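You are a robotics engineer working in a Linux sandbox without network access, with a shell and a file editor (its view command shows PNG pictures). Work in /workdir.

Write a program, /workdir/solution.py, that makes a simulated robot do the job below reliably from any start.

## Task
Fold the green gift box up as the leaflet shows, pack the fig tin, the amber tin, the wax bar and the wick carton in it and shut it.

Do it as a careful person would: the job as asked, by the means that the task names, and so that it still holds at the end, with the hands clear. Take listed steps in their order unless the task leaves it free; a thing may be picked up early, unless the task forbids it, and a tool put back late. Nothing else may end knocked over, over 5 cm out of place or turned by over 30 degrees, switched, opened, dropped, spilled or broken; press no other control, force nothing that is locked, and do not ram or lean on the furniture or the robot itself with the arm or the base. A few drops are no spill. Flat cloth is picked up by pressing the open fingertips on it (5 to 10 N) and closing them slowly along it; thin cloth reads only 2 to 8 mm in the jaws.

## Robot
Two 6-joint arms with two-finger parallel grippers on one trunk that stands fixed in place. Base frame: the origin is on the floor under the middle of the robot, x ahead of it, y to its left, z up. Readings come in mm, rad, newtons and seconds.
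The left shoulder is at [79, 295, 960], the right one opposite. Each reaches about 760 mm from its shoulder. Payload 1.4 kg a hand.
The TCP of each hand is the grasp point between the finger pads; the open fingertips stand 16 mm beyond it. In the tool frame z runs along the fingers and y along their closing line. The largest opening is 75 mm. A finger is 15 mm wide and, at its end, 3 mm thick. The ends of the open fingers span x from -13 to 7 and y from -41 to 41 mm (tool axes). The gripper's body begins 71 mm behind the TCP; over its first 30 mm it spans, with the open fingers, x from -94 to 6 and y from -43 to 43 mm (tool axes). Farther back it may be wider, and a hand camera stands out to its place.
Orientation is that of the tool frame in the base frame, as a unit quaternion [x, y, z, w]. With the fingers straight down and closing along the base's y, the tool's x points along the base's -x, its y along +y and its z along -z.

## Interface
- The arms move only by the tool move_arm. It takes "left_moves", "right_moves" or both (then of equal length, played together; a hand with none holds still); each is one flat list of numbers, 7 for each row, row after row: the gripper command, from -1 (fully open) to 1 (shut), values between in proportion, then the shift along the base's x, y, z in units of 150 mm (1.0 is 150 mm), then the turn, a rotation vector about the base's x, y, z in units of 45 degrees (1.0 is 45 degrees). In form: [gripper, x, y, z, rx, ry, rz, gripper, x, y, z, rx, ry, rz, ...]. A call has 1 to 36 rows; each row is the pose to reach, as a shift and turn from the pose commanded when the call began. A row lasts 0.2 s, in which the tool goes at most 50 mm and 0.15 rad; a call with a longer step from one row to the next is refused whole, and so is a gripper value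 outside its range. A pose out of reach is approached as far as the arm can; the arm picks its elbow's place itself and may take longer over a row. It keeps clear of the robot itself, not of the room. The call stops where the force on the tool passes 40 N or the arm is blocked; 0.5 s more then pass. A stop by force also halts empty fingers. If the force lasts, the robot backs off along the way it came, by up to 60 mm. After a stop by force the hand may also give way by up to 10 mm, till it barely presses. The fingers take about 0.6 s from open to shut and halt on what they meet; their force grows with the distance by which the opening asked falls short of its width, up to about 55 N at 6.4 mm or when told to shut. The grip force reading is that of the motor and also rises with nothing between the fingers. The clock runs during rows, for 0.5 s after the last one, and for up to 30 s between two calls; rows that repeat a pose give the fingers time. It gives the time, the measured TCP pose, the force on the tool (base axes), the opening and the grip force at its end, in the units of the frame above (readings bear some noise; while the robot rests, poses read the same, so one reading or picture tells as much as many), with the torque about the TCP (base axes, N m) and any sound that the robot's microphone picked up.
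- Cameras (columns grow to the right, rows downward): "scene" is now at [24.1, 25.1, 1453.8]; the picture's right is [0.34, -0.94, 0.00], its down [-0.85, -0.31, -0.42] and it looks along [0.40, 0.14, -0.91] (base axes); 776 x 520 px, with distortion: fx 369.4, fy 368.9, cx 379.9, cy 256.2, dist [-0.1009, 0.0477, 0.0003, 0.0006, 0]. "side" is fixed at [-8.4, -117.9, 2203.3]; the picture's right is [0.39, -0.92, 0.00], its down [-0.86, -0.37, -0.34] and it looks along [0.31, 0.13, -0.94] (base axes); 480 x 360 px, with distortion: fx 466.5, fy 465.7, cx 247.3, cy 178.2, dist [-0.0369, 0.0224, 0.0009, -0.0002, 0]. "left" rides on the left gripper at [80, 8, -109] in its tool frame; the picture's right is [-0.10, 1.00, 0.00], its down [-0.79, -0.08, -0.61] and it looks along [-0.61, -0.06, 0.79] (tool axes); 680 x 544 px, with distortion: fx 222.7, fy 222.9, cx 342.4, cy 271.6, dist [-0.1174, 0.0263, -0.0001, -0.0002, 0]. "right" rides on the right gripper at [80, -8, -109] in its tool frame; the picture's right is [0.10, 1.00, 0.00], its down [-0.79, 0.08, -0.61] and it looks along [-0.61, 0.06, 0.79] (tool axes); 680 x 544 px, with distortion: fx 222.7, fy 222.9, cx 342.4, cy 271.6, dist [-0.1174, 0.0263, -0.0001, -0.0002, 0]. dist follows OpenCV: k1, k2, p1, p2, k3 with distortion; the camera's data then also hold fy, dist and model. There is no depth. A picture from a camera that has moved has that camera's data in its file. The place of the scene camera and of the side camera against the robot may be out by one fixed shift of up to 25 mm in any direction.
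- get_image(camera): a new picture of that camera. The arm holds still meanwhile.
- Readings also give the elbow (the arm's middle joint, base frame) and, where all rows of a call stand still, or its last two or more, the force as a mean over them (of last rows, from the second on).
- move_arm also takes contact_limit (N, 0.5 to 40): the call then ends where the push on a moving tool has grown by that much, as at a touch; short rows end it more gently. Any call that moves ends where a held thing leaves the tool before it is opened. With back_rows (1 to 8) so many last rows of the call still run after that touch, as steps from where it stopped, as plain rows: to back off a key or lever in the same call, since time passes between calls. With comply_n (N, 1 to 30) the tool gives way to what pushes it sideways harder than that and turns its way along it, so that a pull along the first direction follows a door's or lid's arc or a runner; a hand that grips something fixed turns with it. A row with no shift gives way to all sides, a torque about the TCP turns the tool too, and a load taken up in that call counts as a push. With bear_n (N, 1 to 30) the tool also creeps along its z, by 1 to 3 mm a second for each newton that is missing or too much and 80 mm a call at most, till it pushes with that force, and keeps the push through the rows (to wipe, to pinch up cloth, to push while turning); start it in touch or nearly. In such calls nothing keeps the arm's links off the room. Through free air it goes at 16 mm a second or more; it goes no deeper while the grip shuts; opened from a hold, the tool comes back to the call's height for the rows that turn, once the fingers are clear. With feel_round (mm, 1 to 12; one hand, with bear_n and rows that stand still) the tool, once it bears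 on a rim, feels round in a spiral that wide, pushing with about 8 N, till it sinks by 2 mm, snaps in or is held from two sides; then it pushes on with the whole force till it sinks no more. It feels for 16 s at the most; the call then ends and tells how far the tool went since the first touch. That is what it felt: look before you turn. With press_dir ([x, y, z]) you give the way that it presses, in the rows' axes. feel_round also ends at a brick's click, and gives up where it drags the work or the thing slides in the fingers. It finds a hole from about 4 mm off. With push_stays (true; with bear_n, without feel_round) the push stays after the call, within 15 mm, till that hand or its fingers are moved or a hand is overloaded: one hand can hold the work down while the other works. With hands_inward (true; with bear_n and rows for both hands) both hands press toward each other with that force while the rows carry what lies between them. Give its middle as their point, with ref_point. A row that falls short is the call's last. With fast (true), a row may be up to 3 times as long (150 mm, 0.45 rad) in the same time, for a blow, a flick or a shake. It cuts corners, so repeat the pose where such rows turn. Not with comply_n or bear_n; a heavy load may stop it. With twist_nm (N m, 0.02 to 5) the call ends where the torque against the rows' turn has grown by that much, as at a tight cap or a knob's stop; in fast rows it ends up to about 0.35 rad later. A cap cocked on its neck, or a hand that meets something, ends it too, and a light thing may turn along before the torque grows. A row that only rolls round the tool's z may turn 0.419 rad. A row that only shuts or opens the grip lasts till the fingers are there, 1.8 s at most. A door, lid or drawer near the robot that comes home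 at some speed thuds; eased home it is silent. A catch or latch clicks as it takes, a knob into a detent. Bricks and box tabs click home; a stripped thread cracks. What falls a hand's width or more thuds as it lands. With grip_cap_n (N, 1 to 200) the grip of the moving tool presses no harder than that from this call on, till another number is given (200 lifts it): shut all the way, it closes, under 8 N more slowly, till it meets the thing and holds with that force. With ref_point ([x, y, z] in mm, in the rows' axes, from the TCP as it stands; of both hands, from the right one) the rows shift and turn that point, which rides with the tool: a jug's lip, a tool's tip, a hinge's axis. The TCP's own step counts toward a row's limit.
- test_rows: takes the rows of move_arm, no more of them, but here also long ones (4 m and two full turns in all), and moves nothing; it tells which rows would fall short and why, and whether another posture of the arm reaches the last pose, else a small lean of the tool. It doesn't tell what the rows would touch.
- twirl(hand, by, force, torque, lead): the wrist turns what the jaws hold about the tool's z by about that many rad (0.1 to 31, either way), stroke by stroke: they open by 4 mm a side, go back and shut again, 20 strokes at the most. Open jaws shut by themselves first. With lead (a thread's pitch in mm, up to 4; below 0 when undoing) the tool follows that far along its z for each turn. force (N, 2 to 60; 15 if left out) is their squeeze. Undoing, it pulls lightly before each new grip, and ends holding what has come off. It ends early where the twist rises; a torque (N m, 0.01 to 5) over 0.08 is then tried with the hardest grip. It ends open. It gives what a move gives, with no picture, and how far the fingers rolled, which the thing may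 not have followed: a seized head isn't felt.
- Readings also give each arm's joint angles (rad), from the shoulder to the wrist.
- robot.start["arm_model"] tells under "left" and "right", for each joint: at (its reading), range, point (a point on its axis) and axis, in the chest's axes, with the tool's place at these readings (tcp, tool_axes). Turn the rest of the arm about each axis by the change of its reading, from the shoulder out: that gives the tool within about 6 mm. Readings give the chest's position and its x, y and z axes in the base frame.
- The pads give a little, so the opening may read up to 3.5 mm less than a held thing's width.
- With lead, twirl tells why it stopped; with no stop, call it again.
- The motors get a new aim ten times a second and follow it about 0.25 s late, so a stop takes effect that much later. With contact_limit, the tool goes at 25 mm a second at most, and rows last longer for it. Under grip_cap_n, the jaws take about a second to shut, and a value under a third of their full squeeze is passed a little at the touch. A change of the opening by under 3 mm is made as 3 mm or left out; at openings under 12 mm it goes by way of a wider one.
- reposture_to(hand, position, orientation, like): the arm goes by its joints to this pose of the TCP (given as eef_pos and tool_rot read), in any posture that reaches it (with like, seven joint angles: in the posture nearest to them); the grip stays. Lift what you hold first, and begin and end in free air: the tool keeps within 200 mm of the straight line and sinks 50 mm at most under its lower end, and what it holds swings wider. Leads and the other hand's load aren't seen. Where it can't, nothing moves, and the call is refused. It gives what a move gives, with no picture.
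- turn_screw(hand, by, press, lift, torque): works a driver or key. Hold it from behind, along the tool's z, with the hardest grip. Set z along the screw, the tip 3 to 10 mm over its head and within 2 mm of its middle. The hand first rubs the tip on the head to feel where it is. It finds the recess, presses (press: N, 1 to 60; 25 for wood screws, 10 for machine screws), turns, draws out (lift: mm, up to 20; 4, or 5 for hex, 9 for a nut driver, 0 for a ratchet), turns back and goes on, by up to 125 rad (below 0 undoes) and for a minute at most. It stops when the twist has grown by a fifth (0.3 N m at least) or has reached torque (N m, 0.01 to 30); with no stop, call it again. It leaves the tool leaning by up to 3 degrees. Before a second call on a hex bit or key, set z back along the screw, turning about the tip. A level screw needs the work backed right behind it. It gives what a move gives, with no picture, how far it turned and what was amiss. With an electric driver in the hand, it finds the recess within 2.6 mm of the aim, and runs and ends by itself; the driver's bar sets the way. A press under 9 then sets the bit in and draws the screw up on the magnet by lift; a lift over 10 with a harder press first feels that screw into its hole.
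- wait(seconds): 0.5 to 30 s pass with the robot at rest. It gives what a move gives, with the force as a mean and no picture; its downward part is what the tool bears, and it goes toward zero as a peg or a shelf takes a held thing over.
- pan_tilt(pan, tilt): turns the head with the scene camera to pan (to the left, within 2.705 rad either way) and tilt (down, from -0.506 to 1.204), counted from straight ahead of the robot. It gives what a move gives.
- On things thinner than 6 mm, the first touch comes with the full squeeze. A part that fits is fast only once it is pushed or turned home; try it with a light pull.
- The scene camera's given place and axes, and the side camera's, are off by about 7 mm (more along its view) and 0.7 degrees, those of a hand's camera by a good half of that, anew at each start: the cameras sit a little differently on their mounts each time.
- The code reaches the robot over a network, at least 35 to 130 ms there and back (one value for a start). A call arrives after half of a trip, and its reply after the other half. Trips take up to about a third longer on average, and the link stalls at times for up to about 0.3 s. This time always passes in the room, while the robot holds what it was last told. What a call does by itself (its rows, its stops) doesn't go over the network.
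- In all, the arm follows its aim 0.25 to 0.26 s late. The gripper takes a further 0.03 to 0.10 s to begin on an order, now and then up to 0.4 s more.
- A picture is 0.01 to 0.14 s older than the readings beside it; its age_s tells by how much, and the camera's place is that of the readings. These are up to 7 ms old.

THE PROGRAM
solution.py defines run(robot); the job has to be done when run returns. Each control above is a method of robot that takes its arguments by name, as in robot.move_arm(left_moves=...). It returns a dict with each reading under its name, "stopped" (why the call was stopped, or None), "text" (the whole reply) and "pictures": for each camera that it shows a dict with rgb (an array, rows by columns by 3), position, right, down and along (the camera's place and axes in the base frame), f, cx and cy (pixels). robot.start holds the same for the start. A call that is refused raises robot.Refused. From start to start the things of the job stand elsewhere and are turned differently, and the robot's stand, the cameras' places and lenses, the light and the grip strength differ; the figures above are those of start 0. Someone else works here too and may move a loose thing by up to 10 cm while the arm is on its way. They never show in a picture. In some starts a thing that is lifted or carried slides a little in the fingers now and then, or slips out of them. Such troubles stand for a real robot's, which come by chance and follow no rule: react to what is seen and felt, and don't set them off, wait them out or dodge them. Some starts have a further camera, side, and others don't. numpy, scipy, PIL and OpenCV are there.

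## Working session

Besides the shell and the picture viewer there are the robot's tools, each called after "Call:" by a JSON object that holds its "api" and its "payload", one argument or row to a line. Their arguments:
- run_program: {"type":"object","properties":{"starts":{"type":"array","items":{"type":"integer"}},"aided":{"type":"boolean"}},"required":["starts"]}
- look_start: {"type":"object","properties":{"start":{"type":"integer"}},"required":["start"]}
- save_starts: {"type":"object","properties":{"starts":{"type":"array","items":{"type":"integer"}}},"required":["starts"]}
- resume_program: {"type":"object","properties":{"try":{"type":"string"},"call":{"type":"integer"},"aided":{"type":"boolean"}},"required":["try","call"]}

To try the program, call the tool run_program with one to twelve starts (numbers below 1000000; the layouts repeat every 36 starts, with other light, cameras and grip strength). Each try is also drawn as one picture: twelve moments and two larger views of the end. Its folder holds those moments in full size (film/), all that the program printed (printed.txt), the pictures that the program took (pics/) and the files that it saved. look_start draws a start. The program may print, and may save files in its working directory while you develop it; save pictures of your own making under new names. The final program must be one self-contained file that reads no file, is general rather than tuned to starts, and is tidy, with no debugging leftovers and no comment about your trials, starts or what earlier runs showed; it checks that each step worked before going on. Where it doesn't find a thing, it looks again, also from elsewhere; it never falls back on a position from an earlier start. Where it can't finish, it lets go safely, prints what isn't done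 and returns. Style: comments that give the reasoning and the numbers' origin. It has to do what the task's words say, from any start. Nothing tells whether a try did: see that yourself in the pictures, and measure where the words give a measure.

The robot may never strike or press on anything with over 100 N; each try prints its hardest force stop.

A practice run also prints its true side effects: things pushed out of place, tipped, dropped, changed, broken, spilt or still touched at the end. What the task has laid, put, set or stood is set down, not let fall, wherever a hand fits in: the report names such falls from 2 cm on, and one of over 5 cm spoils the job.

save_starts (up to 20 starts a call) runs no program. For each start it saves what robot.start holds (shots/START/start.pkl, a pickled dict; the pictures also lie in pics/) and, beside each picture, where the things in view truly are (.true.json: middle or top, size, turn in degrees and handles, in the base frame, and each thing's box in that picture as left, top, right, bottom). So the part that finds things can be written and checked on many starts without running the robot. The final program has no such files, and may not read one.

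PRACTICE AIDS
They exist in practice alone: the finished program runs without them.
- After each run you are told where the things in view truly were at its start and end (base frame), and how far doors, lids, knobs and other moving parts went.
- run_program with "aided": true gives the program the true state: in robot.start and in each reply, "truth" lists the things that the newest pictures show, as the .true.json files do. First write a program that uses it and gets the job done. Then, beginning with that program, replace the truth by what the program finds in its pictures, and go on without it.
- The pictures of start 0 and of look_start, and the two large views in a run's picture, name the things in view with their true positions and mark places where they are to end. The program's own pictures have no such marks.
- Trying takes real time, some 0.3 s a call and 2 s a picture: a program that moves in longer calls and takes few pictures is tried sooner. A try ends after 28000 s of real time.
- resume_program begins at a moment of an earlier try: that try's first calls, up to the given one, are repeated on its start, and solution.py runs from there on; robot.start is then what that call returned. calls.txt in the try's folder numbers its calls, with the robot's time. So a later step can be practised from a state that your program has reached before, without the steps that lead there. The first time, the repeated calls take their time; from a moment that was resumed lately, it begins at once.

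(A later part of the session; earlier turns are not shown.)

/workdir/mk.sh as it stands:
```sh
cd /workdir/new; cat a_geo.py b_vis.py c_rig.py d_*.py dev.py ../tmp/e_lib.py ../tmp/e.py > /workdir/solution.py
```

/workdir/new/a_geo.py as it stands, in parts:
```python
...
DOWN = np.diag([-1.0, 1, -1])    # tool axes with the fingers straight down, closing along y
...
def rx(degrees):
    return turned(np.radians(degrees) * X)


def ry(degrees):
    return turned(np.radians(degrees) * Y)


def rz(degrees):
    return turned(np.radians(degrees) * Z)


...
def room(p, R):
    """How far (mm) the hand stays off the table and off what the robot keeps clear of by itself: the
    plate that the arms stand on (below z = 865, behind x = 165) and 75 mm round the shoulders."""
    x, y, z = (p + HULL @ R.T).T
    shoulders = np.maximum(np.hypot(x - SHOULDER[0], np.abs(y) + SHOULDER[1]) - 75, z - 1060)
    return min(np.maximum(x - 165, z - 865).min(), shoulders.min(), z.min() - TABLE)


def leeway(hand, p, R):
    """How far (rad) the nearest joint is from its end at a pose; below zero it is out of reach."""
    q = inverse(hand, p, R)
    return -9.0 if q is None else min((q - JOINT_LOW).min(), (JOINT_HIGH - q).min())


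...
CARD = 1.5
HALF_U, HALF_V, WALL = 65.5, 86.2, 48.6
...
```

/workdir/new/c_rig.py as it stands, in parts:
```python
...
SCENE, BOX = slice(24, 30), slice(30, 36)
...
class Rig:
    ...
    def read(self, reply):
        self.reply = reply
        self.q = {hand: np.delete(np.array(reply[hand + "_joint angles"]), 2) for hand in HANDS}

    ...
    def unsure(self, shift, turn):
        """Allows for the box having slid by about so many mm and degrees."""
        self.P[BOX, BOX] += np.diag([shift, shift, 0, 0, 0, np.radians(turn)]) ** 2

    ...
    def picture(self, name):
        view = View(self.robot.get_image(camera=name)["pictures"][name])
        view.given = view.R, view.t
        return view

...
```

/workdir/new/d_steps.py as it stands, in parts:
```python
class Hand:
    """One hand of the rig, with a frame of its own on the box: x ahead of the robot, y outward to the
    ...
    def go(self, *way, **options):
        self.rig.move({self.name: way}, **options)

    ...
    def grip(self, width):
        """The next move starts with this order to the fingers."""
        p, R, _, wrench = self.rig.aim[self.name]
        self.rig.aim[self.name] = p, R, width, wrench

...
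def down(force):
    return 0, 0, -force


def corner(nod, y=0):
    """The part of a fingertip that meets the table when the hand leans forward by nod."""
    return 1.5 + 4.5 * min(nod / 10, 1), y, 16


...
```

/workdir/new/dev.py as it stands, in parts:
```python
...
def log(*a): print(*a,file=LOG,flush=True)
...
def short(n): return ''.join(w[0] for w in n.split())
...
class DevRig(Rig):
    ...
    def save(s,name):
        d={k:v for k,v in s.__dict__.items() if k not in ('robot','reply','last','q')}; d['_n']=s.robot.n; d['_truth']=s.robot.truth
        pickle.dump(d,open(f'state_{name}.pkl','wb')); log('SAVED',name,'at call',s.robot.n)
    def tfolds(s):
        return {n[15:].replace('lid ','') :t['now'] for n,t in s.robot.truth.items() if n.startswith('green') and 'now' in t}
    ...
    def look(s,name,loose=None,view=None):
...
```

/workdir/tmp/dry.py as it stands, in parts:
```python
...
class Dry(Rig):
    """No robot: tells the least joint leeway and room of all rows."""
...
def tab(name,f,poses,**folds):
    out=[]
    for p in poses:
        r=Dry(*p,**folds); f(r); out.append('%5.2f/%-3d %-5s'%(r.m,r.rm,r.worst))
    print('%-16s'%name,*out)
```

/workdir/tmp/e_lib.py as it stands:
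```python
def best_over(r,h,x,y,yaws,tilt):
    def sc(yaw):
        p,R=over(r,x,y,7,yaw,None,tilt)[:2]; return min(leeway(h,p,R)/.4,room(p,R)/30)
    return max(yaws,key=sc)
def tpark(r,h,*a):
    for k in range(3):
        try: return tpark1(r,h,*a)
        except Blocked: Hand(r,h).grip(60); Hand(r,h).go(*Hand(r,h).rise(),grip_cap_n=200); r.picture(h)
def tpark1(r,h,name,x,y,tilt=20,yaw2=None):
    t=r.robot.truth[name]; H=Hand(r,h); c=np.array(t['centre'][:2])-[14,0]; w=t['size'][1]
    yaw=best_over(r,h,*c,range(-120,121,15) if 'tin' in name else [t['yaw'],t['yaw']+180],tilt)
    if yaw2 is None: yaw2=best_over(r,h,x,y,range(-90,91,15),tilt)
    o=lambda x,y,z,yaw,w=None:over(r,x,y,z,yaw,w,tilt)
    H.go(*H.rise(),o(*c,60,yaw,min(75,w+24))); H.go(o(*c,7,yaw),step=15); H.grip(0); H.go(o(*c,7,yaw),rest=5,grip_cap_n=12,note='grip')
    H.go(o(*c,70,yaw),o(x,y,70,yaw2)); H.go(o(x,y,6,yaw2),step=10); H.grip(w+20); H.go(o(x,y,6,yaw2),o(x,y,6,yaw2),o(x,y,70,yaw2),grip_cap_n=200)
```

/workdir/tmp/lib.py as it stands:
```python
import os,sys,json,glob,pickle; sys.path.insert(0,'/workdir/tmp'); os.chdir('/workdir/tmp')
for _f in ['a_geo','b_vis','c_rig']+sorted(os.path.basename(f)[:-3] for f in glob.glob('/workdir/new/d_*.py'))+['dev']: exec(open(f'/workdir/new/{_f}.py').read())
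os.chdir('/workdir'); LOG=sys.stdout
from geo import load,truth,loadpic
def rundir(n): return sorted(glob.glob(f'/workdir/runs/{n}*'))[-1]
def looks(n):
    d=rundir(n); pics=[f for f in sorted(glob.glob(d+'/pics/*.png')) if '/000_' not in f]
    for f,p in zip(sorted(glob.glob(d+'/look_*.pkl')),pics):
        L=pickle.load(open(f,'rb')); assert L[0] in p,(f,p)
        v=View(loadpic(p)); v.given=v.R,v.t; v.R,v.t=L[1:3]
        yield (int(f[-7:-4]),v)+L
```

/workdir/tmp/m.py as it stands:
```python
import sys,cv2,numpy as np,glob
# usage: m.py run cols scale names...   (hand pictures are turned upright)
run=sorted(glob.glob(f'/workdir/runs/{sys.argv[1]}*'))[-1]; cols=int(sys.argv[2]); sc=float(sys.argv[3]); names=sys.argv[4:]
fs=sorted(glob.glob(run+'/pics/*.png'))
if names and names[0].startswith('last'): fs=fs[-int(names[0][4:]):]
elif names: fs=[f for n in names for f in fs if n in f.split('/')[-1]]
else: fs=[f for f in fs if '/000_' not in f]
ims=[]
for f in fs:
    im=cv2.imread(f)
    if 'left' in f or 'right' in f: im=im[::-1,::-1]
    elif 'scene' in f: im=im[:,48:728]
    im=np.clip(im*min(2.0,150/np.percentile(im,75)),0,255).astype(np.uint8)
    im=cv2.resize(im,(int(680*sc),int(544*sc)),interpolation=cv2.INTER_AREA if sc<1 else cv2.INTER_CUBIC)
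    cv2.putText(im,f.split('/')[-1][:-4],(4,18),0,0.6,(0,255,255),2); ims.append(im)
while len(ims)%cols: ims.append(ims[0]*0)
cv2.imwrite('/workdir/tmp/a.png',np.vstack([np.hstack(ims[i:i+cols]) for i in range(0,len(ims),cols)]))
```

Call:
{"api": "resume_program", "payload": {
  "try": "052_start13",
  "call": 230,
  "aided": true
}}

```text
start 13: the program ran to its end; ended at 539 s after 49 calls; force stops 0; side effects: gift front is still touched; gift inner is still touched; picture: runs/054_start13/film.png
truly, at the start (base frame, mm): green gift box middle [398.0, -27.0, 741.0], turned -88.0 degrees; fig tin middle [269.0, -210.0, 749.0], turned -6.0 degrees; green gift box inside top [400.0, -27.0, 742.0], turned -88.0 degrees; amber tin middle [400.0, -235.0, 749.0], turned 120.0 degrees; wax bar middle [327.0, 194.0, 749.0], turned -88.0 degrees; wick carton middle [246.0, 240.0, 749.0], turned -96.0 degrees; green gift box right side middle [403.0, -138.0, 741.0], turned to -0.0 degrees (shut 90.0, open 0.0); green gift box right front ear middle [311.0, -141.0, 741.0], turned to -0.0 degrees (shut 90.0, open 0.0); green gift box left side middle [394.0, 83.0, 741.0], turned to -0.0 degrees (shut 90.0, open 0.0); green gift box left front ear middle [302.0, 80.0, 741.0], turned to -0.0 degrees (shut 90.0, open 0.0); green gift box right back ear middle [492.0, -134.0, 741.0], turned to 0.0 degrees (shut 90.0, open 0.0); green gift box front wall middle [308.0, -31.0, 741.0], turned to -0.0 degrees (shut 90.0, open 0.0); green gift box left back ear middle [483.0, 87.0, 741.0], turned to 0.0 degrees (shut 90.0, open 0.0); green gift box wall top middle [281.0, -32.0, 741.0], turned to -0.0 degrees (shut 90.0, open 0.0); green gift box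 inner wall middle [254.0, -33.0, 741.0], turned to -0.0 degrees (shut 90.0, open 0.0); green gift box back wall middle [488.0, -24.0, 741.0], turned to -0.0 degrees (shut 90.0, open 0.0)
truly, at the end (base frame, mm): green gift box middle [402.0, 31.0, 742.0], turned -162.0 degrees; fig tin middle [578.0, -306.0, 749.0], turned -156.0 degrees; green gift box inside top [402.0, 30.0, 743.0], turned -162.0 degrees; amber tin middle [639.0, -252.0, 749.0], turned 136.0 degrees; wax bar middle [344.0, 374.0, 749.0], turned 90.0 degrees; wick carton middle [284.0, 451.0, 749.0], turned -106.0 degrees; green gift box inner wall middle [383.0, 88.0, 766.0], turned to 90.0 degrees (shut 90.0, open 0.0); green gift box front wall middle [381.0, 94.0, 766.0], turned to 89.5 degrees (shut 90.0, open 0.0); green gift box wall top middle [382.0, 91.0, 790.0], turned to 90.6 degrees (shut 90.0, open 0.0); green gift box right side middle [320.0, 4.0, 766.0], turned to 91.5 degrees (shut 90.0, open 0.0); green gift box left side middle [484.0, 58.0, 766.0], turned to 89.3 degrees (shut 90.0, open 0.0); green gift box lid flap middle [476.0, -193.0, 828.0], turned to -0.5 degrees (shut 90.0, open 0.0); green gift box right lid wing middle [374.0, -144.0, 810.0], turned to 93.8 degrees (shut 90.0, open 0.0); green gift box right back ear middle [365.0, -47.0, 765.0], turned to 90.5 degrees (shut 90.0, open 0.0); green gift box left back ear middle [478.0, -10.0, 766.0], turned to 90.3 degrees (shut 90.0, open 0.0); green gift box back wall middle [429.0, -52.0, 753.0], turned to 27.9 degrees (shut 90.0, open 0.0)
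truly, parts that move: green gift box right side turns from 90 (shut) to 0 (open) degrees: -0 at the start, -0 to 91.6 on the way, 91.5 at the end; green gift box right front ear turns from 90 (shut) to 0 (open) degrees: -0 at the start, -0 to 89.6 on the way, 89.6 at the end; green gift box left side turns from 90 (shut) to 0 (open) degrees: -0 at the start, -0 to 89.3 on the way, 89.3 at the end; green gift box left front ear turns from 90 (shut) to 0 (open) degrees: -0 at the start, -0 to 89.6 on the way, 89.6 at the end; green gift box right back ear turns from 90 (shut) to 0 (open) degrees: 0 at the start, 0 to 90.6 on the way, 90.5 at the end; green gift box front wall turns from 90 (shut) to 0 (open) degrees: -0 at the start, -0 to 89.9 on the way, 89.5 at the end; green gift box left back ear turns from 90 (shut) to 0 (open) degrees: 0 at the start, 0 to 90.4 on the way, 90.3 at the end; green gift box wall top turns from 90 (shut) to 0 (open) degrees: -0 at the start, -0 to 90.7 on the way, 90.6 at the end
```

```bash
cd /workdir; ./L 0 130 | tail -n +8
```

```text
238  r [170 72 86] is [172 73 82] F [-0 4 -2] w1.5 g58  l=-0 lw=119 BOX[400 28 742 -104 0]
240  r [170 90 86] is [171 89 83] F [0 -2 0] w1.5 g58  lw=64
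241  r [214 90 114] is [217 91 112] F [-1 -0 -2] w29.6 g0  lw=62
242  r [217 117 103] is [218 114 100] F [2 3 -2] w38.6 g0  
   look 243 right  158/305 moved [0.5 1.9 0.5] box [387 31] -103.2 off [-12.1 1.7 -0.8] 0.8 bw=31~1(32) l=1~2(-1) lw=63~1(62)
244  r [170 117 75] is [171 113 72] F [0 1 1] w38.6 g0  
245  r [168 87 78] is [168 88 73] F [1 6 -2] w31.5 g0  lw=73 BOX[398 30 742 -106 0]
246  r [168 67 78] is [170 73 74] F [1 5 -2] w31.5 g0  lw=94 BOX[395 31 742 -107 0]
247  r [168 51 78] is [170 63 75] F [1 7 -2] w31.5 g0  lw=97 BOX[392 33 742 -109 0]
248  r [168 37 78] is [171 54 75] F [1 8 -2] w31.5 g0  lw=100 BOX[389 34 742 -110 1]
250  r [172 41 72] is [174 55 69] F [-1 -0 2] w15.8 g1  
251  r [175 47 67] is [178 57 63] F [-1 -2 1] w0.0 g45  lw=67
253  r [262 102 135] is [265 100 134] F [-1 -2 1] w43.9 g0  lw=62 BOX[393 29 742 -106 0]
   look 254 right  137/353 moved [-0.2 2.0 0.7] box [387 30] -103.2 off [-6.4 1.4 -1.9] 2.8 bw=32~1(33) l=1~2(-0) lw=68~2(62)
SAVED wing1 at call 254
255  r [287 -0 155] is [289 -1 153] F [1 6 -1] w43.9 g0  
256  l [-62 0 22] is [-63 -1 20] F [2 3 -1] w7.0 g58  BOX[398 30 741 -74 0]
   look 257 scene  303/384  box [385 31] -73.4 off [-13.1 1.0 -0.9] 0.6 bw=33~2(33) l=-0~2(-0)
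258  r [264 -101 128] is [265 -103 125] F [0 2 0] w40.9 g0  
   look 259 right  289/389 moved [-2.3 -1.2 1.1] box [386 30] -73.3 off [-12.1 0.4 -1.1] 0.7 bw=34~1(33) l=-1~1(-0) rw=-1~1(0)
260  r [175 -101 73] is [173 -104 70] F [1 -1 1] w40.9 g0  
261  r [173 -100 77] is [171 -103 75] F [1 1 -2] w1.5 g57  rw=20
262  r [167 -73 86] is [166 -74 85] F [-1 -3 1] w1.5 g56  f=-12 l=1 rw=119
264  r [167 -90 86] is [167 -92 85] F [0 4 -1] w1.5 g56  f=-2 rw=65
265  r [211 -90 114] is [211 -93 111] F [-1 1 -2] w29.4 g0  rw=62
266  r [214 -116 104] is [214 -119 98] F [-0 -1 1] w38.6 g0  
   look 267 right  248/378 moved [-0.0 0.9 0.2] box [385 30] -73.2 off [-12.8 0.8 -1.8] 0.8 bw=31~1(31) l=-1~1(-0) rw=61~2(62)
268  r [170 -116 72] is [169 -117 70] F [1 -0 2] w38.6 g0  
269  r [168 -86 75] is [167 -90 74] F [0 -4 2] w31.5 g0  rw=88
270  r [168 -66 75] is [165 -72 73] F [1 -5 3] w31.5 g0  rw=108 BOX[402 31 741 -71 0]
271  r [168 -50 75] is [164 -58 72] F [-0 -5 2] w31.5 g0  bw=30 rw=121 BOX[405 33 741 -70 0]
272  r [168 -36 75] is [164 -46 71] F [-0 -5 2] w28.7 g1  l=-2 rw=136
274  r [171 -40 69] is [169 -46 66] F [1 -1 3] w14.4 g2  bw=32 rw=155
275  r [174 -46 64] is [172 -50 62] F [-0 0 1] w4.8 g58  rw=172 BOX[404 31 742 -70 0]
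277  r [263 -101 130] is [264 -103 123] F [-3 -1 1] w43.1 g0  bw=28 rw=94 BOX[402 31 742 -72 0]
   look 278 right  233/385 moved [-1.5 -2.2 -0.2] box [386 30] -73.1 off [-15.9 -1.2 -1.8] -1.1 bw=28~1(28) l=-1~1(-1) rw=103~2(94
SAVED wings at call 278
{'right side': 91.5, 'right front ear': 89.6, 'left side': 89.3, 'left front ear': 89.6, 'right back ear': 90.5, 'front wall': 89.
```

```bash
cd /workdir; cat > tmp/e_lid.py <<'E'
def ray(a): return rx(a)@Y
def slide(rig,h,x,y,yaw):
    start=rig.x[BOX][[0,1,5]]; way=[]
    for f in np.linspace(0,1,5)[1:]:
        rig.x[BOX][[0,1,5]]=start+f*(np.array([x,y,np.radians(yaw)])-start); way.append(h.at((0,-3,22),rx(0)))
    h.go(*way,step=15,turn=.08,rest=3); rig.unsure(3,2)
def wing(rig,end):
    hand=Hand(rig,'right',90,(0,HALF_U)); name=('right','left')[end>0]+' wing'
    cone,edge=35,((6,0,16) if end>0 else (-3,0,16))
    def at(p,roll,width,cone=cone):
        bw=rig.folds['back wall']; L=rx(bw+rig.folds['lid'])
        return hand.at(WALL*ray(bw)+L@(p+end*82.1*X),L@ry(-end*roll)@rz(-end*cone)@rx(-90),width,edge)
    def pinch(s,roll,a,width=None): return at(ry(-end*s)@(end*15,a,0),roll,width,25 if end>0 else 35)
    def wrap_(b,h,a,behind=3): return at(np.array([end*b,a,(h-behind)/2]),0,h+behind)
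    loose={'back wall':4,'lid':3,name:3}
    hand.go(pinch(0,20,190,40)); hand.look(loose)
    hand.go(pinch(0,20,135),pinch(0,20,86),step=20); hand.grip(0); hand.go(pinch(20,20,86),rest=3)
    hand.go(*(pinch(s,s,86) for s in (45,65,85,105,120)),rest=3)
    hand.go(*(pinch(s,s,86) for s in (100,80,65))); hand.grip(30); hand.go(pinch(65,65,86),pinch(65,65,86),pinch(65,65,138))
    hand.go(wrap_(35,26,138,12),wrap_(30,26,135,12)); hand.look({'back wall':3,'lid':3,name:8})
    hand.go(wrap_(30,28,80,10),step=15)
    for b in (0,-20,-36,-50): hand.go(wrap_(b,28,80,2),step=8,rest=2)
    hand.go(wrap_(-46,14,80,2),rest=2)
    hand.grip(0); hand.go(wrap_(-40,0,80,0),rest=4); rig.picture('right')
    hand.go(wrap_(-36,30,80,6),wrap_(10,32,80,10),wrap_(15,34,190,10),step=15); hand.look({'back wall':3,'lid':3,name:8})
def flap(rig):
    hand=Hand(rig,'right',90,(0,HALF_U))
    def at(p,pitch,width):
        bw=rig.folds['back wall']; L=rx(bw+rig.folds['lid'])
        return hand.at(WALL*ray(bw)+L@(p+123.2*Y-15*X),L@rx(pitch-90),width)
    def pinch(s,d=14,width=None,pitch=None): return at(d*ray(s),s if pitch is None else pitch,width)
    def wrap_(b,h,behind=3): return at(np.array([0,b,(h-behind)/2]),0,h+behind)
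    hand.go(pinch(0,70,40,25)); hand.look({'back wall':4,'lid':3})
    hand.go(pinch(0,14,40,25),step=20); hand.grip(0); hand.go(pinch(25),rest=3)
    hand.go(*(pinch(s) for s in (45,65,85,105)),rest=3); rig.picture('right')
    hand.go(*(pinch(s) for s in (85,60))); hand.grip(30); hand.go(pinch(58),pinch(58),pinch(58,55),wrap_(50,24,12)); hand.look({'back wall':3,'lid':3,'flap':8})
    rig.save('flap0')
    for b,h in ((15,22),(0,26),(-20,28),(-45,28)): hand.go(wrap_(b,h,2),step=8,rest=2)
    hand.go(wrap_(-44,14,2),rest=2)
    hand.grip(0); hand.go(wrap_(-40,0,0),rest=4); rig.picture('right')
    hand.go(wrap_(-36,30,6),wrap_(60,34,10),step=15); hand.look({'back wall':3,'lid':3,'flap':8})
E
cat tmp/e_lid.py > tmp/e.py; cat >> tmp/e.py <<'E'
def run(robot):
    r=start(robot,('052','back')); r.cheat=True; r.quiet=False; r.folds.update({'back wall':32,'lid':0})
    h=Hand(r,'left',90,(0,HALF_U)); R=Hand(r,'right',90,(0,HALF_U))
    R.go(R.at(270*ray(35),rx(-42)))
    slide(r,h,385,40,-122); r.look('scene',{'back wall':4,'lid':3})
    wing(r,1); r.save('wing1'); R.go(R.at(270*ray(35),rx(-42))); r.quiet=True
    slide(r,h,385,30,-73); r.look('scene',{'back wall':4,'lid':3})
    wing(r,-1); r.save('wings'); r.quiet=False;  R.go(R.at(270*ray(35),rx(-42)))
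    slide(r,h,385,30,-90); r.look('scene',{'back wall':4,'lid':3})
    flap(r); r.picture('scene'); r.save('flap'); log(r.tfolds())
E
./D; sh mk.sh
```

```text
move 18 leeway 0.37 18r3 room -12
move 20 leeway 0.45 20r3 room -1
move 35 leeway -0.30 35r4 room 116
move 40 leeway -0.05 40r4 room 112
dry: moves 49 leeway -0.30 room -12
```

```bash
cd /workdir; python3 - <<'E'
s=open('tmp/e.py').read()
s=s.replace("R.go(R.at(270*ray(35),rx(-42)))","R.go((np.array([360,-270,920.]),rx(45)@DOWN,None,np.zeros(6)))").replace("slide(r,h,385,30,-90)","slide(r,h,375,30,-95)")
open('tmp/e.py','w').write(s)
E
./D; sh mk.sh
```

```text
move 40 leeway -0.06 40r4 room 77
dry: moves 49 leeway -0.06 room 20
```

```bash
cd /workdir; sed -i 's/L@rx(pitch-90),width)/L@rx(pitch)@rz(18)@rx(-90),width)/' tmp/e.py tmp/e_lid.py; ./D; sh mk.sh
```

```text
dry: moves 49 leeway 0.18 room 20
```

Call:
{"api": "resume_program", "payload": {
  "try": "052_start13",
  "call": 230,
  "aided": true
}}

```text
start 13: the program crashed; ended at 550 s after 52 calls; force stops 0; side effects: gift front is still touched; gift inner is still touched; gift flap is still touched; picture: runs/055_start13/film.png
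truly, at the start (base frame, mm): green gift box middle [398.0, -27.0, 741.0], turned -88.0 degrees; fig tin middle [269.0, -210.0, 749.0], turned -6.0 degrees; green gift box inside top [400.0, -27.0, 742.0], turned -88.0 degrees; amber tin middle [400.0, -235.0, 749.0], turned 120.0 degrees; wax bar middle [327.0, 194.0, 749.0], turned -88.0 degrees; wick carton middle [246.0, 240.0, 749.0], turned -96.0 degrees; green gift box right side middle [403.0, -138.0, 741.0], turned to -0.0 degrees (shut 90.0, open 0.0); green gift box right front ear middle [311.0, -141.0, 741.0], turned to -0.0 degrees (shut 90.0, open 0.0); green gift box left side middle [394.0, 83.0, 741.0], turned to -0.0 degrees (shut 90.0, open 0.0); green gift box left front ear middle [302.0, 80.0, 741.0], turned to -0.0 degrees (shut 90.0, open 0.0); green gift box right back ear middle [492.0, -134.0, 741.0], turned to 0.0 degrees (shut 90.0, open 0.0); green gift box front wall middle [308.0, -31.0, 741.0], turned to -0.0 degrees (shut 90.0, open 0.0); green gift box left back ear middle [483.0, 87.0, 741.0], turned to 0.0 degrees (shut 90.0, open 0.0); green gift box wall top middle [281.0, -32.0, 741.0], turned to -0.0 degrees (shut 90.0, open 0.0); green gift box inner wall middle [254.0, -33.0, 741.0], turned to -0.0 degrees (shut 90.0, open 0.0); green gift box back wall middle [488.0, -24.0, 741.0], turned to -0.0 degrees (shut 90.0, open 0.0)
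truly, at the end (base frame, mm): green gift box middle [391.0, 29.0, 742.0], turned 175.0 degrees; fig tin middle [578.0, -306.0, 749.0], turned -156.0 degrees; green gift box inside top [391.0, 27.0, 743.0], turned 175.0 degrees; amber tin middle [639.0, -252.0, 749.0], turned 136.0 degrees; wax bar middle [344.0, 374.0, 749.0], turned 90.0 degrees; wick carton middle [284.0, 451.0, 749.0], turned -106.0 degrees; green gift box inner wall middle [397.0, 89.0, 766.0], turned to 90.1 degrees (shut 90.0, open 0.0); green gift box front wall middle [397.0, 94.0, 766.0], turned to 89.5 degrees (shut 90.0, open 0.0); green gift box wall top middle [397.0, 91.0, 790.0], turned to 90.5 degrees (shut 90.0, open 0.0); green gift box lid flap middle [372.0, -168.0, 845.0], turned to 100.3 degrees (shut 90.0, open 0.0); green gift box left front ear middle [454.0, 86.0, 766.0], turned to 89.6 degrees (shut 90.0, open 0.0); green gift box lid middle [376.0, -130.0, 798.0], turned to 3.0 degrees (shut 90.0, open 0.0); green gift box right lid wing middle [286.0, -116.0, 813.0], turned to 61.4 degrees (shut 90.0, open 0.0); green gift box right side middle [306.0, 37.0, 766.0], turned to 91.5 degrees (shut 90.0, open 0.0); green gift box left side middle [477.0, 21.0, 766.0], turned to 89.3 degrees (shut 90.0, open 0.0); green gift box left lid wing middle [467.0, -133.0, 813.0], turned to 61.1 degrees (shut 90.0, open 0.0)
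truly, parts that move: green gift box right side turns from 90 (shut) to 0 (open) degrees: -0 at the start, -0 to 91.6 on the way, 91.5 at the end; green gift box right front ear turns from 90 (shut) to 0 (open) degrees: -0 at the start, -0 to 89.6 on the way, 89.6 at the end; green gift box left side turns from 90 (shut) to 0 (open) degrees: -0 at the start, -0 to 89.3 on the way, 89.3 at the end; green gift box left front ear turns from 90 (shut) to 0 (open) degrees: -0 at the start, -0 to 89.6 on the way, 89.6 at the end; green gift box right back ear turns from 90 (shut) to 0 (open) degrees: 0 at the start, 0 to 90.6 on the way, 90.5 at the end; green gift box front wall turns from 90 (shut) to 0 (open) degrees: -0 at the start, -0 to 90.3 on the way, 89.5 at the end; green gift box left back ear turns from 90 (shut) to 0 (open) degrees: 0 at the start, 0 to 90.4 on the way, 90.3 at the end; green gift box wall top turns from 90 (shut) to 0 (open) degrees: -0 at the start, -0 to 90.7 on the way, 90.5 at the end
Traceback (most recent call last):
  File "solution.py", line 974, in run
    flap(r); r.picture('scene'); r.save('flap'); log(r.tfolds())
    ~~~~^^^
  File "solution.py", line 958, in flap
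    hand.go(*(pinch(s) for s in (45,65,85,105)),rest=3); rig.picture('right')
    ~~~~~~~^^^^^^^^^^^^^^^^^^^^^^^^^^^^^^^^^^^^^^^^^^^^
  File "solution.py", line 689, in go
    self.rig.move({self.name: way}, **options)
    ~~~~~~~~~~~~~^^^^^^^^^^^^^^^^^^^^^^^^^^^^^
  File "solution.py", line 898, in move
    try: Rig.move(s,ways,**kw)
         ~~~~~~~~^^^^^^^^^^^^^
  File "solution.py", line 656, in move
    raise Blocked(stop)
<run_path>.Blocked: the right arm falls short
```

```bash
cd /workdir; ./L 0 130 | tail -n +3
```

```text
   look 233 scene  347/453  box [385 40] -121.9 off [-15.1 1.8 -2.0] 0.1 tilt 1 bw=33~1(32) l=-2~2(0)
234  r [266 101 126] is [268 99 125] F [-2 1 2] w39.7 g0  
   look 235 right  195/355 moved [0.1 -1.5 0.5] box [385 40] -121.9 off [-14.5 1.6 -2.1] 0.1 tilt 1 bw=32~1(32) l=0~2(0) lw=1~1(1)
236  r [177 101 72] is [179 102 69] F [2 -4 2] w39.7 g0  
237  r [175 100 76] is [176 99 73] F [1 1 -1] w1.5 g58  l=4 lw=18
238  r [169 73 84] is [170 73 84] F [-3 2 -0] w1.5 g58  l=2 lw=119
239  r [169 90 85] is [171 90 82] F [3 -2 1] w1.5 g58  lw=65 BOX[398 39 742 -123 0]
240  r [213 90 113] is [216 89 111] F [-2 2 -0] w29.4 g0  l=-0 lw=61
241  r [215 116 102] is [217 115 101] F [0 4 -1] w38.6 g0  bw=30
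   look 242 right  264/400 moved [0.1 2.6 0.1] box [384 41] -122.0 off [-13.6 1.5 -1.9] 1.0 bw=30~1(30) l=-0~1(-0) lw=63~1(61)
243  r [170 116 70] is [171 115 67] F [1 -3 0] w38.6 g0  
244  r [168 86 74] is [170 85 68] F [0 6 -3] w29.4 g0  
245  r [168 66 74] is [170 70 69] F [0 6 -3] w29.4 g0  BOX[390 45 743 -125 1]
246  r [168 50 74] is [169 61 69] F [0 7 -3] w29.4 g0  BOX[388 49 744 -127 2]
247  r [168 36 74] is [168 50 68] F [1 8 -3] w29.4 g0  BOX[385 53 745 -129 2]
248  r [172 40 68] is [175 42 64] F [0 -4 2] w16.3 g0  bw=40 BOX[392 44 743 -124 1]
249  r [175 46 63] is [176 46 59] F [-0 -4 2] w0.0 g40  bw=35
251  r [264 101 128] is [268 98 124] F [-1 3 -1] w45.0 g0  bw=33 BOX[394 41 743 -123 0]
   look 252 right  186/347 moved [-0.4 1.5 -0.0] box [384 41] -122.1 off [-9.9 -0.2 -2.9] 0.9 bw=33~2(33) l=1~2(0) lw=67~1(61)
SAVED wing1 at call 252
253  r [267 137 169] is [271 136 167] F [1 -1 -1] w45.0 g0  
   look 255 scene  305/384  box [384 31] -73.2 off [-13.7 1.7 -0.9] 0.8 bw=32~2(33) l=0~2(0)
   look 257 right  288/382 moved [-2.2 -0.5 1.7] box [385 30] -73.1 off [-12.9 0.9 -1.0] -0.1 bw=34~1(33) l=-1~1(0) rw=-1~1(0)
   look 264 right  238/377 moved [-0.4 0.9 0.3] box [384 29] -73.0 off [-12.6 2.0 -0.9] 0.0 bw=29~1(30) l=-0~1(-0) rw=62~2(61)
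   look 274 right  245/404 moved [-2.1 -2.6 -0.5] box [385 29] -72.9 off [-17.6 -0.1 -0.9] -0.9 bw=33~1(33) l=-1~1(-3) rw=68~2(61)
SAVED wings at call 274
275  r [267 -110 169] is [267 -112 168] F [-1 -3 -2] w43.1 g0  f=-1 l=-3 rw=61 BOX[403 29 741 -72 0]
276  l [-62 -0 22] is [-62 1 20] F [-3 -4 0] w7.0 g58  l=-0 BOX[391 29 742 -95 0]
   look 277 scene  345/440  box [377 30] -94.6 off [-13.8 1.5 -1.9] 0.4 bw=31~2(33) l=1~2(-0)
278  r [271 -15 127] is [272 -17 127] F [1 3 0] w40.1 g0  
   look 279 right  313/461 moved [-0.3 1.6 1.6] box [377 30] -94.6 off [-13.5 1.5 -2.0] 0.4 bw=33~1(33) l=0~1(-0)
280  r [222 -15 101] is [224 -19 99] F [1 0 2] w40.1 g0  
281  r [217 -15 105] is [218 -19 104] F [1 0 -2] w1.5 g58  f=24 l=2
282  r [200 -15 102] is [204 -20 102] F [4 -2 1] w1.5 g58 ['right SHORT: row 12 (row 12: the arm would meet the other arm; short b
```

```bash
cd /workdir; python3 tmp/m.py 055 3 0.7 $(ls runs/055*/pics/*right.png | tail -9 | sed -n '2,4p;6,8p' | xargs -n1 basename); grep -n "SHORT" runs/055*/log.txt | cut -c1-300
```

```text
36:282  r [200 -15 102] is [204 -20 102] F [4 -2 1] w1.5 g58 ['right SHORT: row 12 (row 12: the arm would meet the other arm; short by 3.0 mm and 0.087 rad)'] f=100
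```

View /workdir/tmp/a.png

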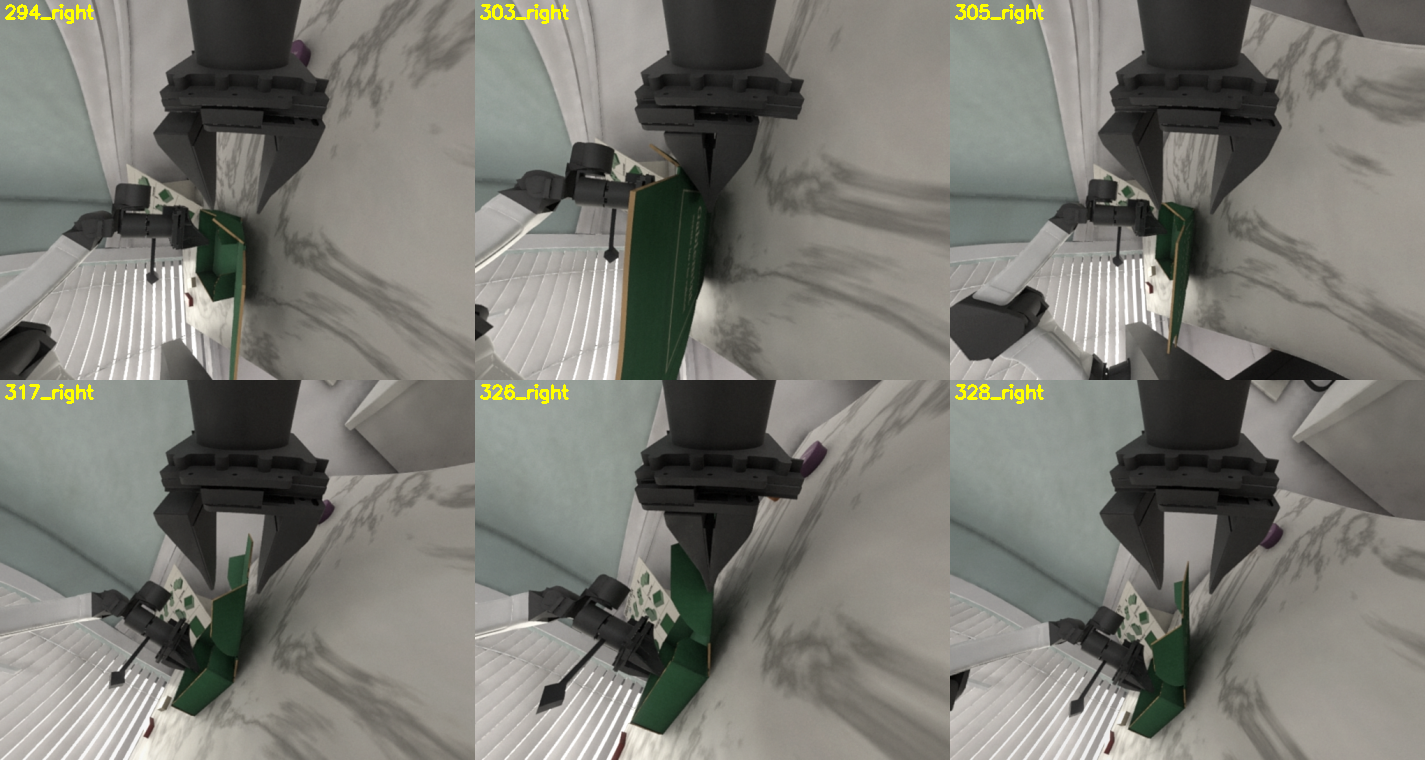

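```bash
cd /workdir; cat > tmp/t1.py <<'E'
exec(open("/workdir/tmp/dry.py").read())
def score(poses): return min(min(leeway('right',p,R)/.15,room(p,R)/10) for p,R,*_ in poses)
for bw in (20,35):
 for end in (1,-1):
  print('elev',bw,'end',end)
  for cx,cy in ((375,30),):
   for yaw in ((-140,-130,-120,-110,-100,-90) if end>0 else (-90,-80,-70,-60,-50,-40)):
    r=Dry(cx,cy,yaw); h=Hand(r,'right',90,(0,HALF_U)); good=90-90*end
    def pinch(e,s,roll,a,flip,c,rho=20):
        L=rx(e); return h.at(L@(ry(-end*s)@(end*rho,a+WALL,0)+end*82.1*X),L@ry(-end*roll)@rz(-end*c)@rx(-90)@rz(flip))
    A=sorted(((round(score([pinch(bw,0,r0,140,f,c),pinch(bw,0,r0,86,f,c),pinch(bw,r0,r0,86,f,c),pinch(bw*.6,60,60,86,f,c),pinch(0,85,85,86,f,c),pinch(0,175,80,86,f,c,30)]),1),f,c,r0) for f in (0,180) for c in (30,40,45,50,55,60) for r0 in (20,40)),reverse=True)
    print(' ',cx,cy,yaw,*['%.1f f%d c%d r%d |'%a for a in A[:4]])
E
python3 tmp/t1.py
```

```text
elev 20 end 1
  375 30 -140 -3.1 f0 c60 r40 | -3.1 f0 c60 r20 | -3.7 f0 c55 r40 | -3.7 f0 c55 r20 |
  375 30 -130 1.7 f0 c60 r40 | 1.2 f0 c60 r20 | 1.2 f0 c55 r40 | 1.2 f0 c55 r20 |
  375 30 -120 2.3 f0 c50 r40 | 1.9 f0 c55 r40 | 1.3 f0 c60 r40 | 1.1 f0 c45 r40 |
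  375 30 -110 1.0 f0 c45 r40 | 0.4 f0 c50 r40 | -0.1 f0 c55 r40 | -0.1 f0 c40 r40 |
  375 30 -100 -0.6 f180 c50 r40 | -1.0 f0 c40 r40 | -1.1 f180 c55 r40 | -1.3 f180 c45 r40 |
  375 30 -90 -2.5 f180 c40 r40 | -4.3 f180 c30 r40 | -4.3 f180 c30 r20 | -60.0 f180 c60 r40 |
elev 20 end -1
  375 30 -90 -0.7 f0 c50 r40 | -1.2 f0 c55 r40 | -1.3 f0 c45 r40 | -1.8 f180 c50 r40 |
  375 30 -80 0.5 f0 c55 r40 | 0.2 f0 c60 r40 | -0.3 f180 c45 r40 | -0.4 f180 c50 r40 |
  375 30 -70 1.4 f0 c60 r40 | 1.2 f0 c60 r20 | 0.5 f0 c55 r40 | 0.5 f0 c55 r20 |
  375 30 -60 1.4 f0 c60 r40 | 1.4 f0 c60 r20 | 0.5 f0 c55 r40 | 0.5 f0 c55 r20 |
  375 30 -50 1.4 f0 c60 r40 | 1.4 f0 c60 r20 | 0.5 f0 c55 r40 | 0.5 f0 c55 r20 |
  375 30 -40 -4.8 f180 c60 r40 | -5.5 f180 c55 r40 | -5.6 f180 c45 r20 | -6.2 f180 c50 r40 |
elev 35 end 1
  375 30 -140 -3.1 f0 c60 r40 | -3.1 f0 c60 r20 | -3.7 f0 c55 r40 | -3.7 f0 c55 r20 |
  375 30 -130 1.4 f0 c60 r40 | 1.2 f0 c55 r40 | 1.2 f0 c55 r20 | 0.7 f0 c50 r40 |
  375 30 -120 1.1 f0 c50 r40 | 1.1 f0 c45 r40 | 0.8 f0 c45 r20 | 0.5 f0 c55 r40 |
  375 30 -110 0.0 f0 c45 r40 | -0.1 f0 c40 r40 | -0.6 f0 c40 r20 | -0.7 f0 c50 r40 |
  375 30 -100 -1.5 f180 c50 r40 | -1.6 f180 c45 r40 | -1.8 f0 c40 r40 | -2.2 f180 c55 r40 |
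  375 30 -90 -2.4 f180 c40 r40 | -4.3 f180 c30 r40 | -4.3 f180 c30 r20 | -60.0 f180 c60 r40 |
elev 35 end -1
  375 30 -90 0.4 f0 c55 r40 | -0.1 f0 c60 r40 | -0.4 f0 c50 r40 | -0.9 f180 c40 r40 |
  375 30 -80 0.7 f0 c60 r40 | 0.6 f180 c50 r40 | 0.6 f180 c45 r40 | 0.5 f0 c55 r40 |
  375 30 -70 1.4 f0 c60 r40 | 0.6 f0 c60 r20 | 0.5 f0 c55 r40 | 0.5 f0 c55 r20 |
  375 30 -60 1.4 f0 c60 r40 | 1.4 f0 c60 r20 | 0.5 f0 c55 r40 | 0.5 f0 c55 r20 |
  375 30 -50 1.4 f0 c60 r40 | 1.4 f0 c60 r20 | 0.5 f0 c55 r40 | 0.5 f0 c55 r20 |
  375 30 -40 -4.4 f180 c60 r40 | -5.0 f180 c55 r40 | -5.5 f180 c50 r40 | -6.1 f180 c45 r40 |
```

```bash
cd /workdir; sed -i 's|return 1.5 + 4.5 \* min(nod / 10, 1), y, 16|return 1.5 + 4.5 * np.clip(nod / 10, -1, 1), y, 16|' new/d_steps.py
cat > tmp/e_lid.py <<'E'
def ray(a): return rx(a)@Y
def slide(rig,h,x,y,yaw):
    start=rig.x[BOX][[0,1,5]]; way=[]
    for f in np.linspace(0,1,5)[1:]:
        rig.x[BOX][[0,1,5]]=start+f*(np.array([x,y,np.radians(yaw)])-start); way.append(h.at((0,-3,22),rx(0)))
    h.go(*way,step=15,turn=.08,rest=3); rig.unsure(3,2)
LID_FOLDS={'left wing':((82.1,78,0),-90,38),'right wing':((-82.1,78,0),90,-30),'flap':((-10,123.2,0),0,18)}
def crease(rig,name,nod=None):
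    hand=Hand(rig,'right',90,(0,HALF_U)); place,turn,nod0=LID_FOLDS[name]; nod=nod0 if nod is None else nod
    def at(up,p,roll,width,finger=0,push=0):
        wall=up*rig.folds['back wall']; L=rx(wall+up*rig.folds['lid']); C=L@rz(turn)
        return hand.at(CARD/2*Z+WALL*ray(wall)+L@place+C@p,C@rx(roll-90)@ry(-nod),width,corner(nod,finger),down(push))
    def pinch(up,s): return at(up,15*ray(s),s,0)
    def squeeze(y,z,push=8):
        return at(0,(0,-62,0),90-np.degrees(np.arctan2(z,y+62)),np.hypot(y+62,z),-np.hypot(y+62,z)/2,push)
    loose={'back wall':4,'lid':3,name:3}
    hand.go(at(1,(0,75,10),35,50)); hand.look(loose)
    hand.go(at(1,(0,15,0),35,50),step=20); hand.grip(0); hand.go(pinch(1,35),rest=3)
    hand.go(pinch(.7,50),pinch(.3,70),pinch(0,88),step=15,rest=2); rig.picture('right')
    hand.go(squeeze(0,24,0),squeeze(0,24),step=10,rest=2)
    hand.go(squeeze(-13,25),squeeze(-23,17),step=5,rest=2); rig.picture('right')
    hand.go(squeeze(-28,8),squeeze(-29,0),squeeze(-29,0,14),step=5,rest=4)
    hand.go(at(0,(0,-40,25),80,10),at(.3,(0,-10,48),80,0),at(1,(0,20,55),70,0),step=15); hand.look({'back wall':8,'lid':3,name:8})
E
cat > tmp/t1.py <<'E'
exec(open("/workdir/tmp/dry.py").read()); exec(open('tmp/e_lid.py').read())
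for e in (15,35):
  for name,yaws,nods in (('left wing',(-135,-130,-125,-120,-115),(30,38)),('right wing',(-80,-70,-63,-55,-45),(-20,-30)),('flap',(-125,-105,-90,-75,-63),(0,18,30))):
   for nod in nods:
    def f(r): r.aim['right']=(np.array([360,-270,920.]),rx(45)@DOWN,0,np.zeros(6)); crease(r,name,nod)
    tab('%d %s %d'%(e,name,nod),f,[(375,30,y) for y in yaws],back_wall=e,lid=0)
E
python3 tmp/t1.py
```

```text
15 left wing 30   0.31/-19 7r3    0.25/2   1r4    0.07/20  1r4   -0.17/20  1r4   -9.00/20  1rx  
15 left wing 38   0.17/-26 7r3    0.21/-3  7r3    0.27/7   1r4    0.07/7   1r4   -0.22/7   1r4  
15 right wing -20 -1.64/-36 1r4   -0.08/-18 1r3    0.11/-6  1r3    0.36/1   1r3    0.24/1   7r4  
15 right wing -30 -0.43/-29 1r4    0.06/-13 1r3    0.29/-13 1r3    0.39/-13 7r4   -9.00/-13 7rx  
15 flap 0         0.01/-33 2r3    0.54/16  1r4    0.43/28  1r4    0.19/28  1r4   -9.00/28  1rx  
15 flap 18       -0.19/-60 2r3    0.27/-8  2r3    0.57/25  1r4    0.43/25  1r4    0.30/25  1r4  
15 flap 30       -0.43/-65 1r2    0.05/-23 2r3    0.46/20  6r3    0.50/20  1r4    0.41/20  1r4  
35 left wing 30   0.12/-19 1r4   -0.05/2   1r4   -0.29/20  1r4   -9.00/20  1rx   -9.00/20  1rx  
35 left wing 38   0.17/-26 7r3    0.19/-3  1r4    0.01/7   1r4   -0.25/7   1r4   -9.00/7   1rx  
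35 right wing -20 -0.08/-24 1r3   -0.09/-24 1r3    0.00/-5  1r3    0.17/1   1r3    0.24/1   7r4  
35 right wing -30 -0.09/-13 1r3    0.00/-13 1r3    0.14/-13 1r3    0.34/-13 1r3   -9.00/-13 7rx  
35 flap 0         0.23/-29 8r4    0.24/28  8r4    0.24/28  8r4    0.22/28  8r4   -9.00/28  1rx  
35 flap 18        0.12/-51 6r3    0.36/7   6r3    0.59/25  8r4    0.47/25  1r4    0.39/25  1r4  
35 flap 30        0.11/-65 6r3    0.19/-10 6r3    0.46/20  6r3    0.57/20  1r4    0.46/20  1r4  
```

```bash
cd /workdir; python3 - <<'E'
s=open('tmp/e_lid.py').read()
s=s.replace("def crease(rig,name,nod=None):","def crease(rig,name,nod=None,nod2=0,r0=40):")
s=s.replace("def at(up,p,roll,width,finger=0,push=0):","def at(up,p,roll,width,finger=0,push=0,nod=nod):")
s=s.replace("/2,push)","/2,push,nod2)").replace("at(1,(0,75,10),35,50)","at(1,(0,55,10),r0,50)").replace("(0,15,0),35,50","(0,15,0),r0,50").replace("pinch(1,35)","pinch(1,r0)").replace("pinch(.7,50)","pinch(.7,55)")
s=s.replace("at(0,(0,-40,25),80,10),at(.3,(0,-10,48),80,0),at(1,(0,20,55),70,0)","at(0,(0,-40,25),80,10,nod=nod2),at(.3,(0,-10,48),80,0,nod=nod2),at(1,(0,10,60),70,0,nod=nod2)")
open('tmp/e_lid.py','w').write(s)
E
cat > tmp/t1.py <<'E'
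exec(open("/workdir/tmp/dry.py").read()); exec(open('tmp/e_lid.py').read())
for name,yaws,nods,nods2 in (('left wing',(-130,-125,-120,-115),(30,36,42),(10,20,30)),('right wing',(-65,-55,-45),(-15,-22,-30),(-15,0,10))):
    out=[]
    for cx,cy,yaw,nod,nod2 in product((360,385),(0,50),yaws,nods,nods2):
        sc=[]
        for e in (15,35):
            r=Dry(cx,cy,yaw,back_wall=e,lid=0); r.sample=lambda ways,a,b:{h:[(*w[:2],0,w[3]) for w in way] for h,way in ways.items()}
            crease(r,name,nod,nod2); sc.append((min(r.m/.15,r.rm/10),'%.2f/%d %s'%(r.m,r.rm,r.worst)))
        out.append((min(sc),cx,cy,yaw,nod,nod2))
    for cx,cy in product((360,385),(0,50)):
        for o in sorted((o for o in out if o[1:3]==(cx,cy)),reverse=True)[:2]: print(name,o[0][1],o[1:])
E
python3 tmp/t1.py
```

```text
left wing 0.24/12 8r4 (360, 0, -125, 42, 30)
left wing 0.14/20 1r4 (360, 0, -120, 42, 30)
left wing 0.21/12 8r4 (360, 50, -125, 42, 30)
left wing 0.18/12 1r4 (360, 50, -125, 36, 30)
left wing 0.24/12 8r4 (385, 0, -130, 42, 30)
left wing 0.17/20 8r4 (385, 0, -125, 42, 30)
left wing 0.21/12 8r4 (385, 50, -130, 42, 30)
left wing 0.21/12 8r4 (385, 50, -130, 36, 30)
right wing 0.46/28 4r4 (360, 0, -45, -22, 0)
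right wing 0.46/27 4r4 (360, 0, -45, -22, 10)
right wing 0.47/28 1r3 (360, 50, -45, -22, 0)
right wing 0.47/27 1r3 (360, 50, -45, -22, 10)
right wing 0.46/28 4r4 (385, 0, -55, -30, 0)
right wing 0.46/28 1r3 (385, 0, -45, -15, 0)
right wing 0.47/28 1r3 (385, 50, -55, -30, 0)
right wing 0.46/28 1r3 (385, 50, -45, -15, 0)
```

```bash
cd /workdir; sed -i "s/^LID_FOLDS=.*/LID_FOLDS={'left wing':((82.1,78,0),-90,40,28),'right wing':((-82.1,78,0),90,-25,0),'flap':((-10,123.2,0),0,20,20)}/; s/def crease(rig,name,nod=None,nod2=0,r0=40):/def crease(rig,name,r0=40):/; s/place,turn,nod0=LID_FOLDS\[name\]; nod=.*/place,turn,nod,nod2=LID_FOLDS[name]/" tmp/e_lid.py
cat tmp/e_lid.py > tmp/e.py; cat >> tmp/e.py <<'E'
def run(robot):
    r=start(robot,('052','back')); r.cheat=True; r.quiet=False; r.folds.update({'back wall':32,'lid':0})
    h=Hand(r,'left',90,(0,HALF_U)); R=Hand(r,'right',90,(0,HALF_U))
    for name,yaw in (('left wing',-125),('right wing',-52),('flap',-85)):
        R.go((np.array([380,-240,930.]),rx(25)@DOWN,None,np.zeros(6)))
        slide(r,h,372,30,yaw); r.look('scene',{'back wall':4,'lid':3})
        crease(r,name); r.save(short(name))
    r.picture('scene'); log(r.tfolds())
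E
./D; sh mk.sh
```

```text
dry: moves 30 leeway 0.24 room 21
```

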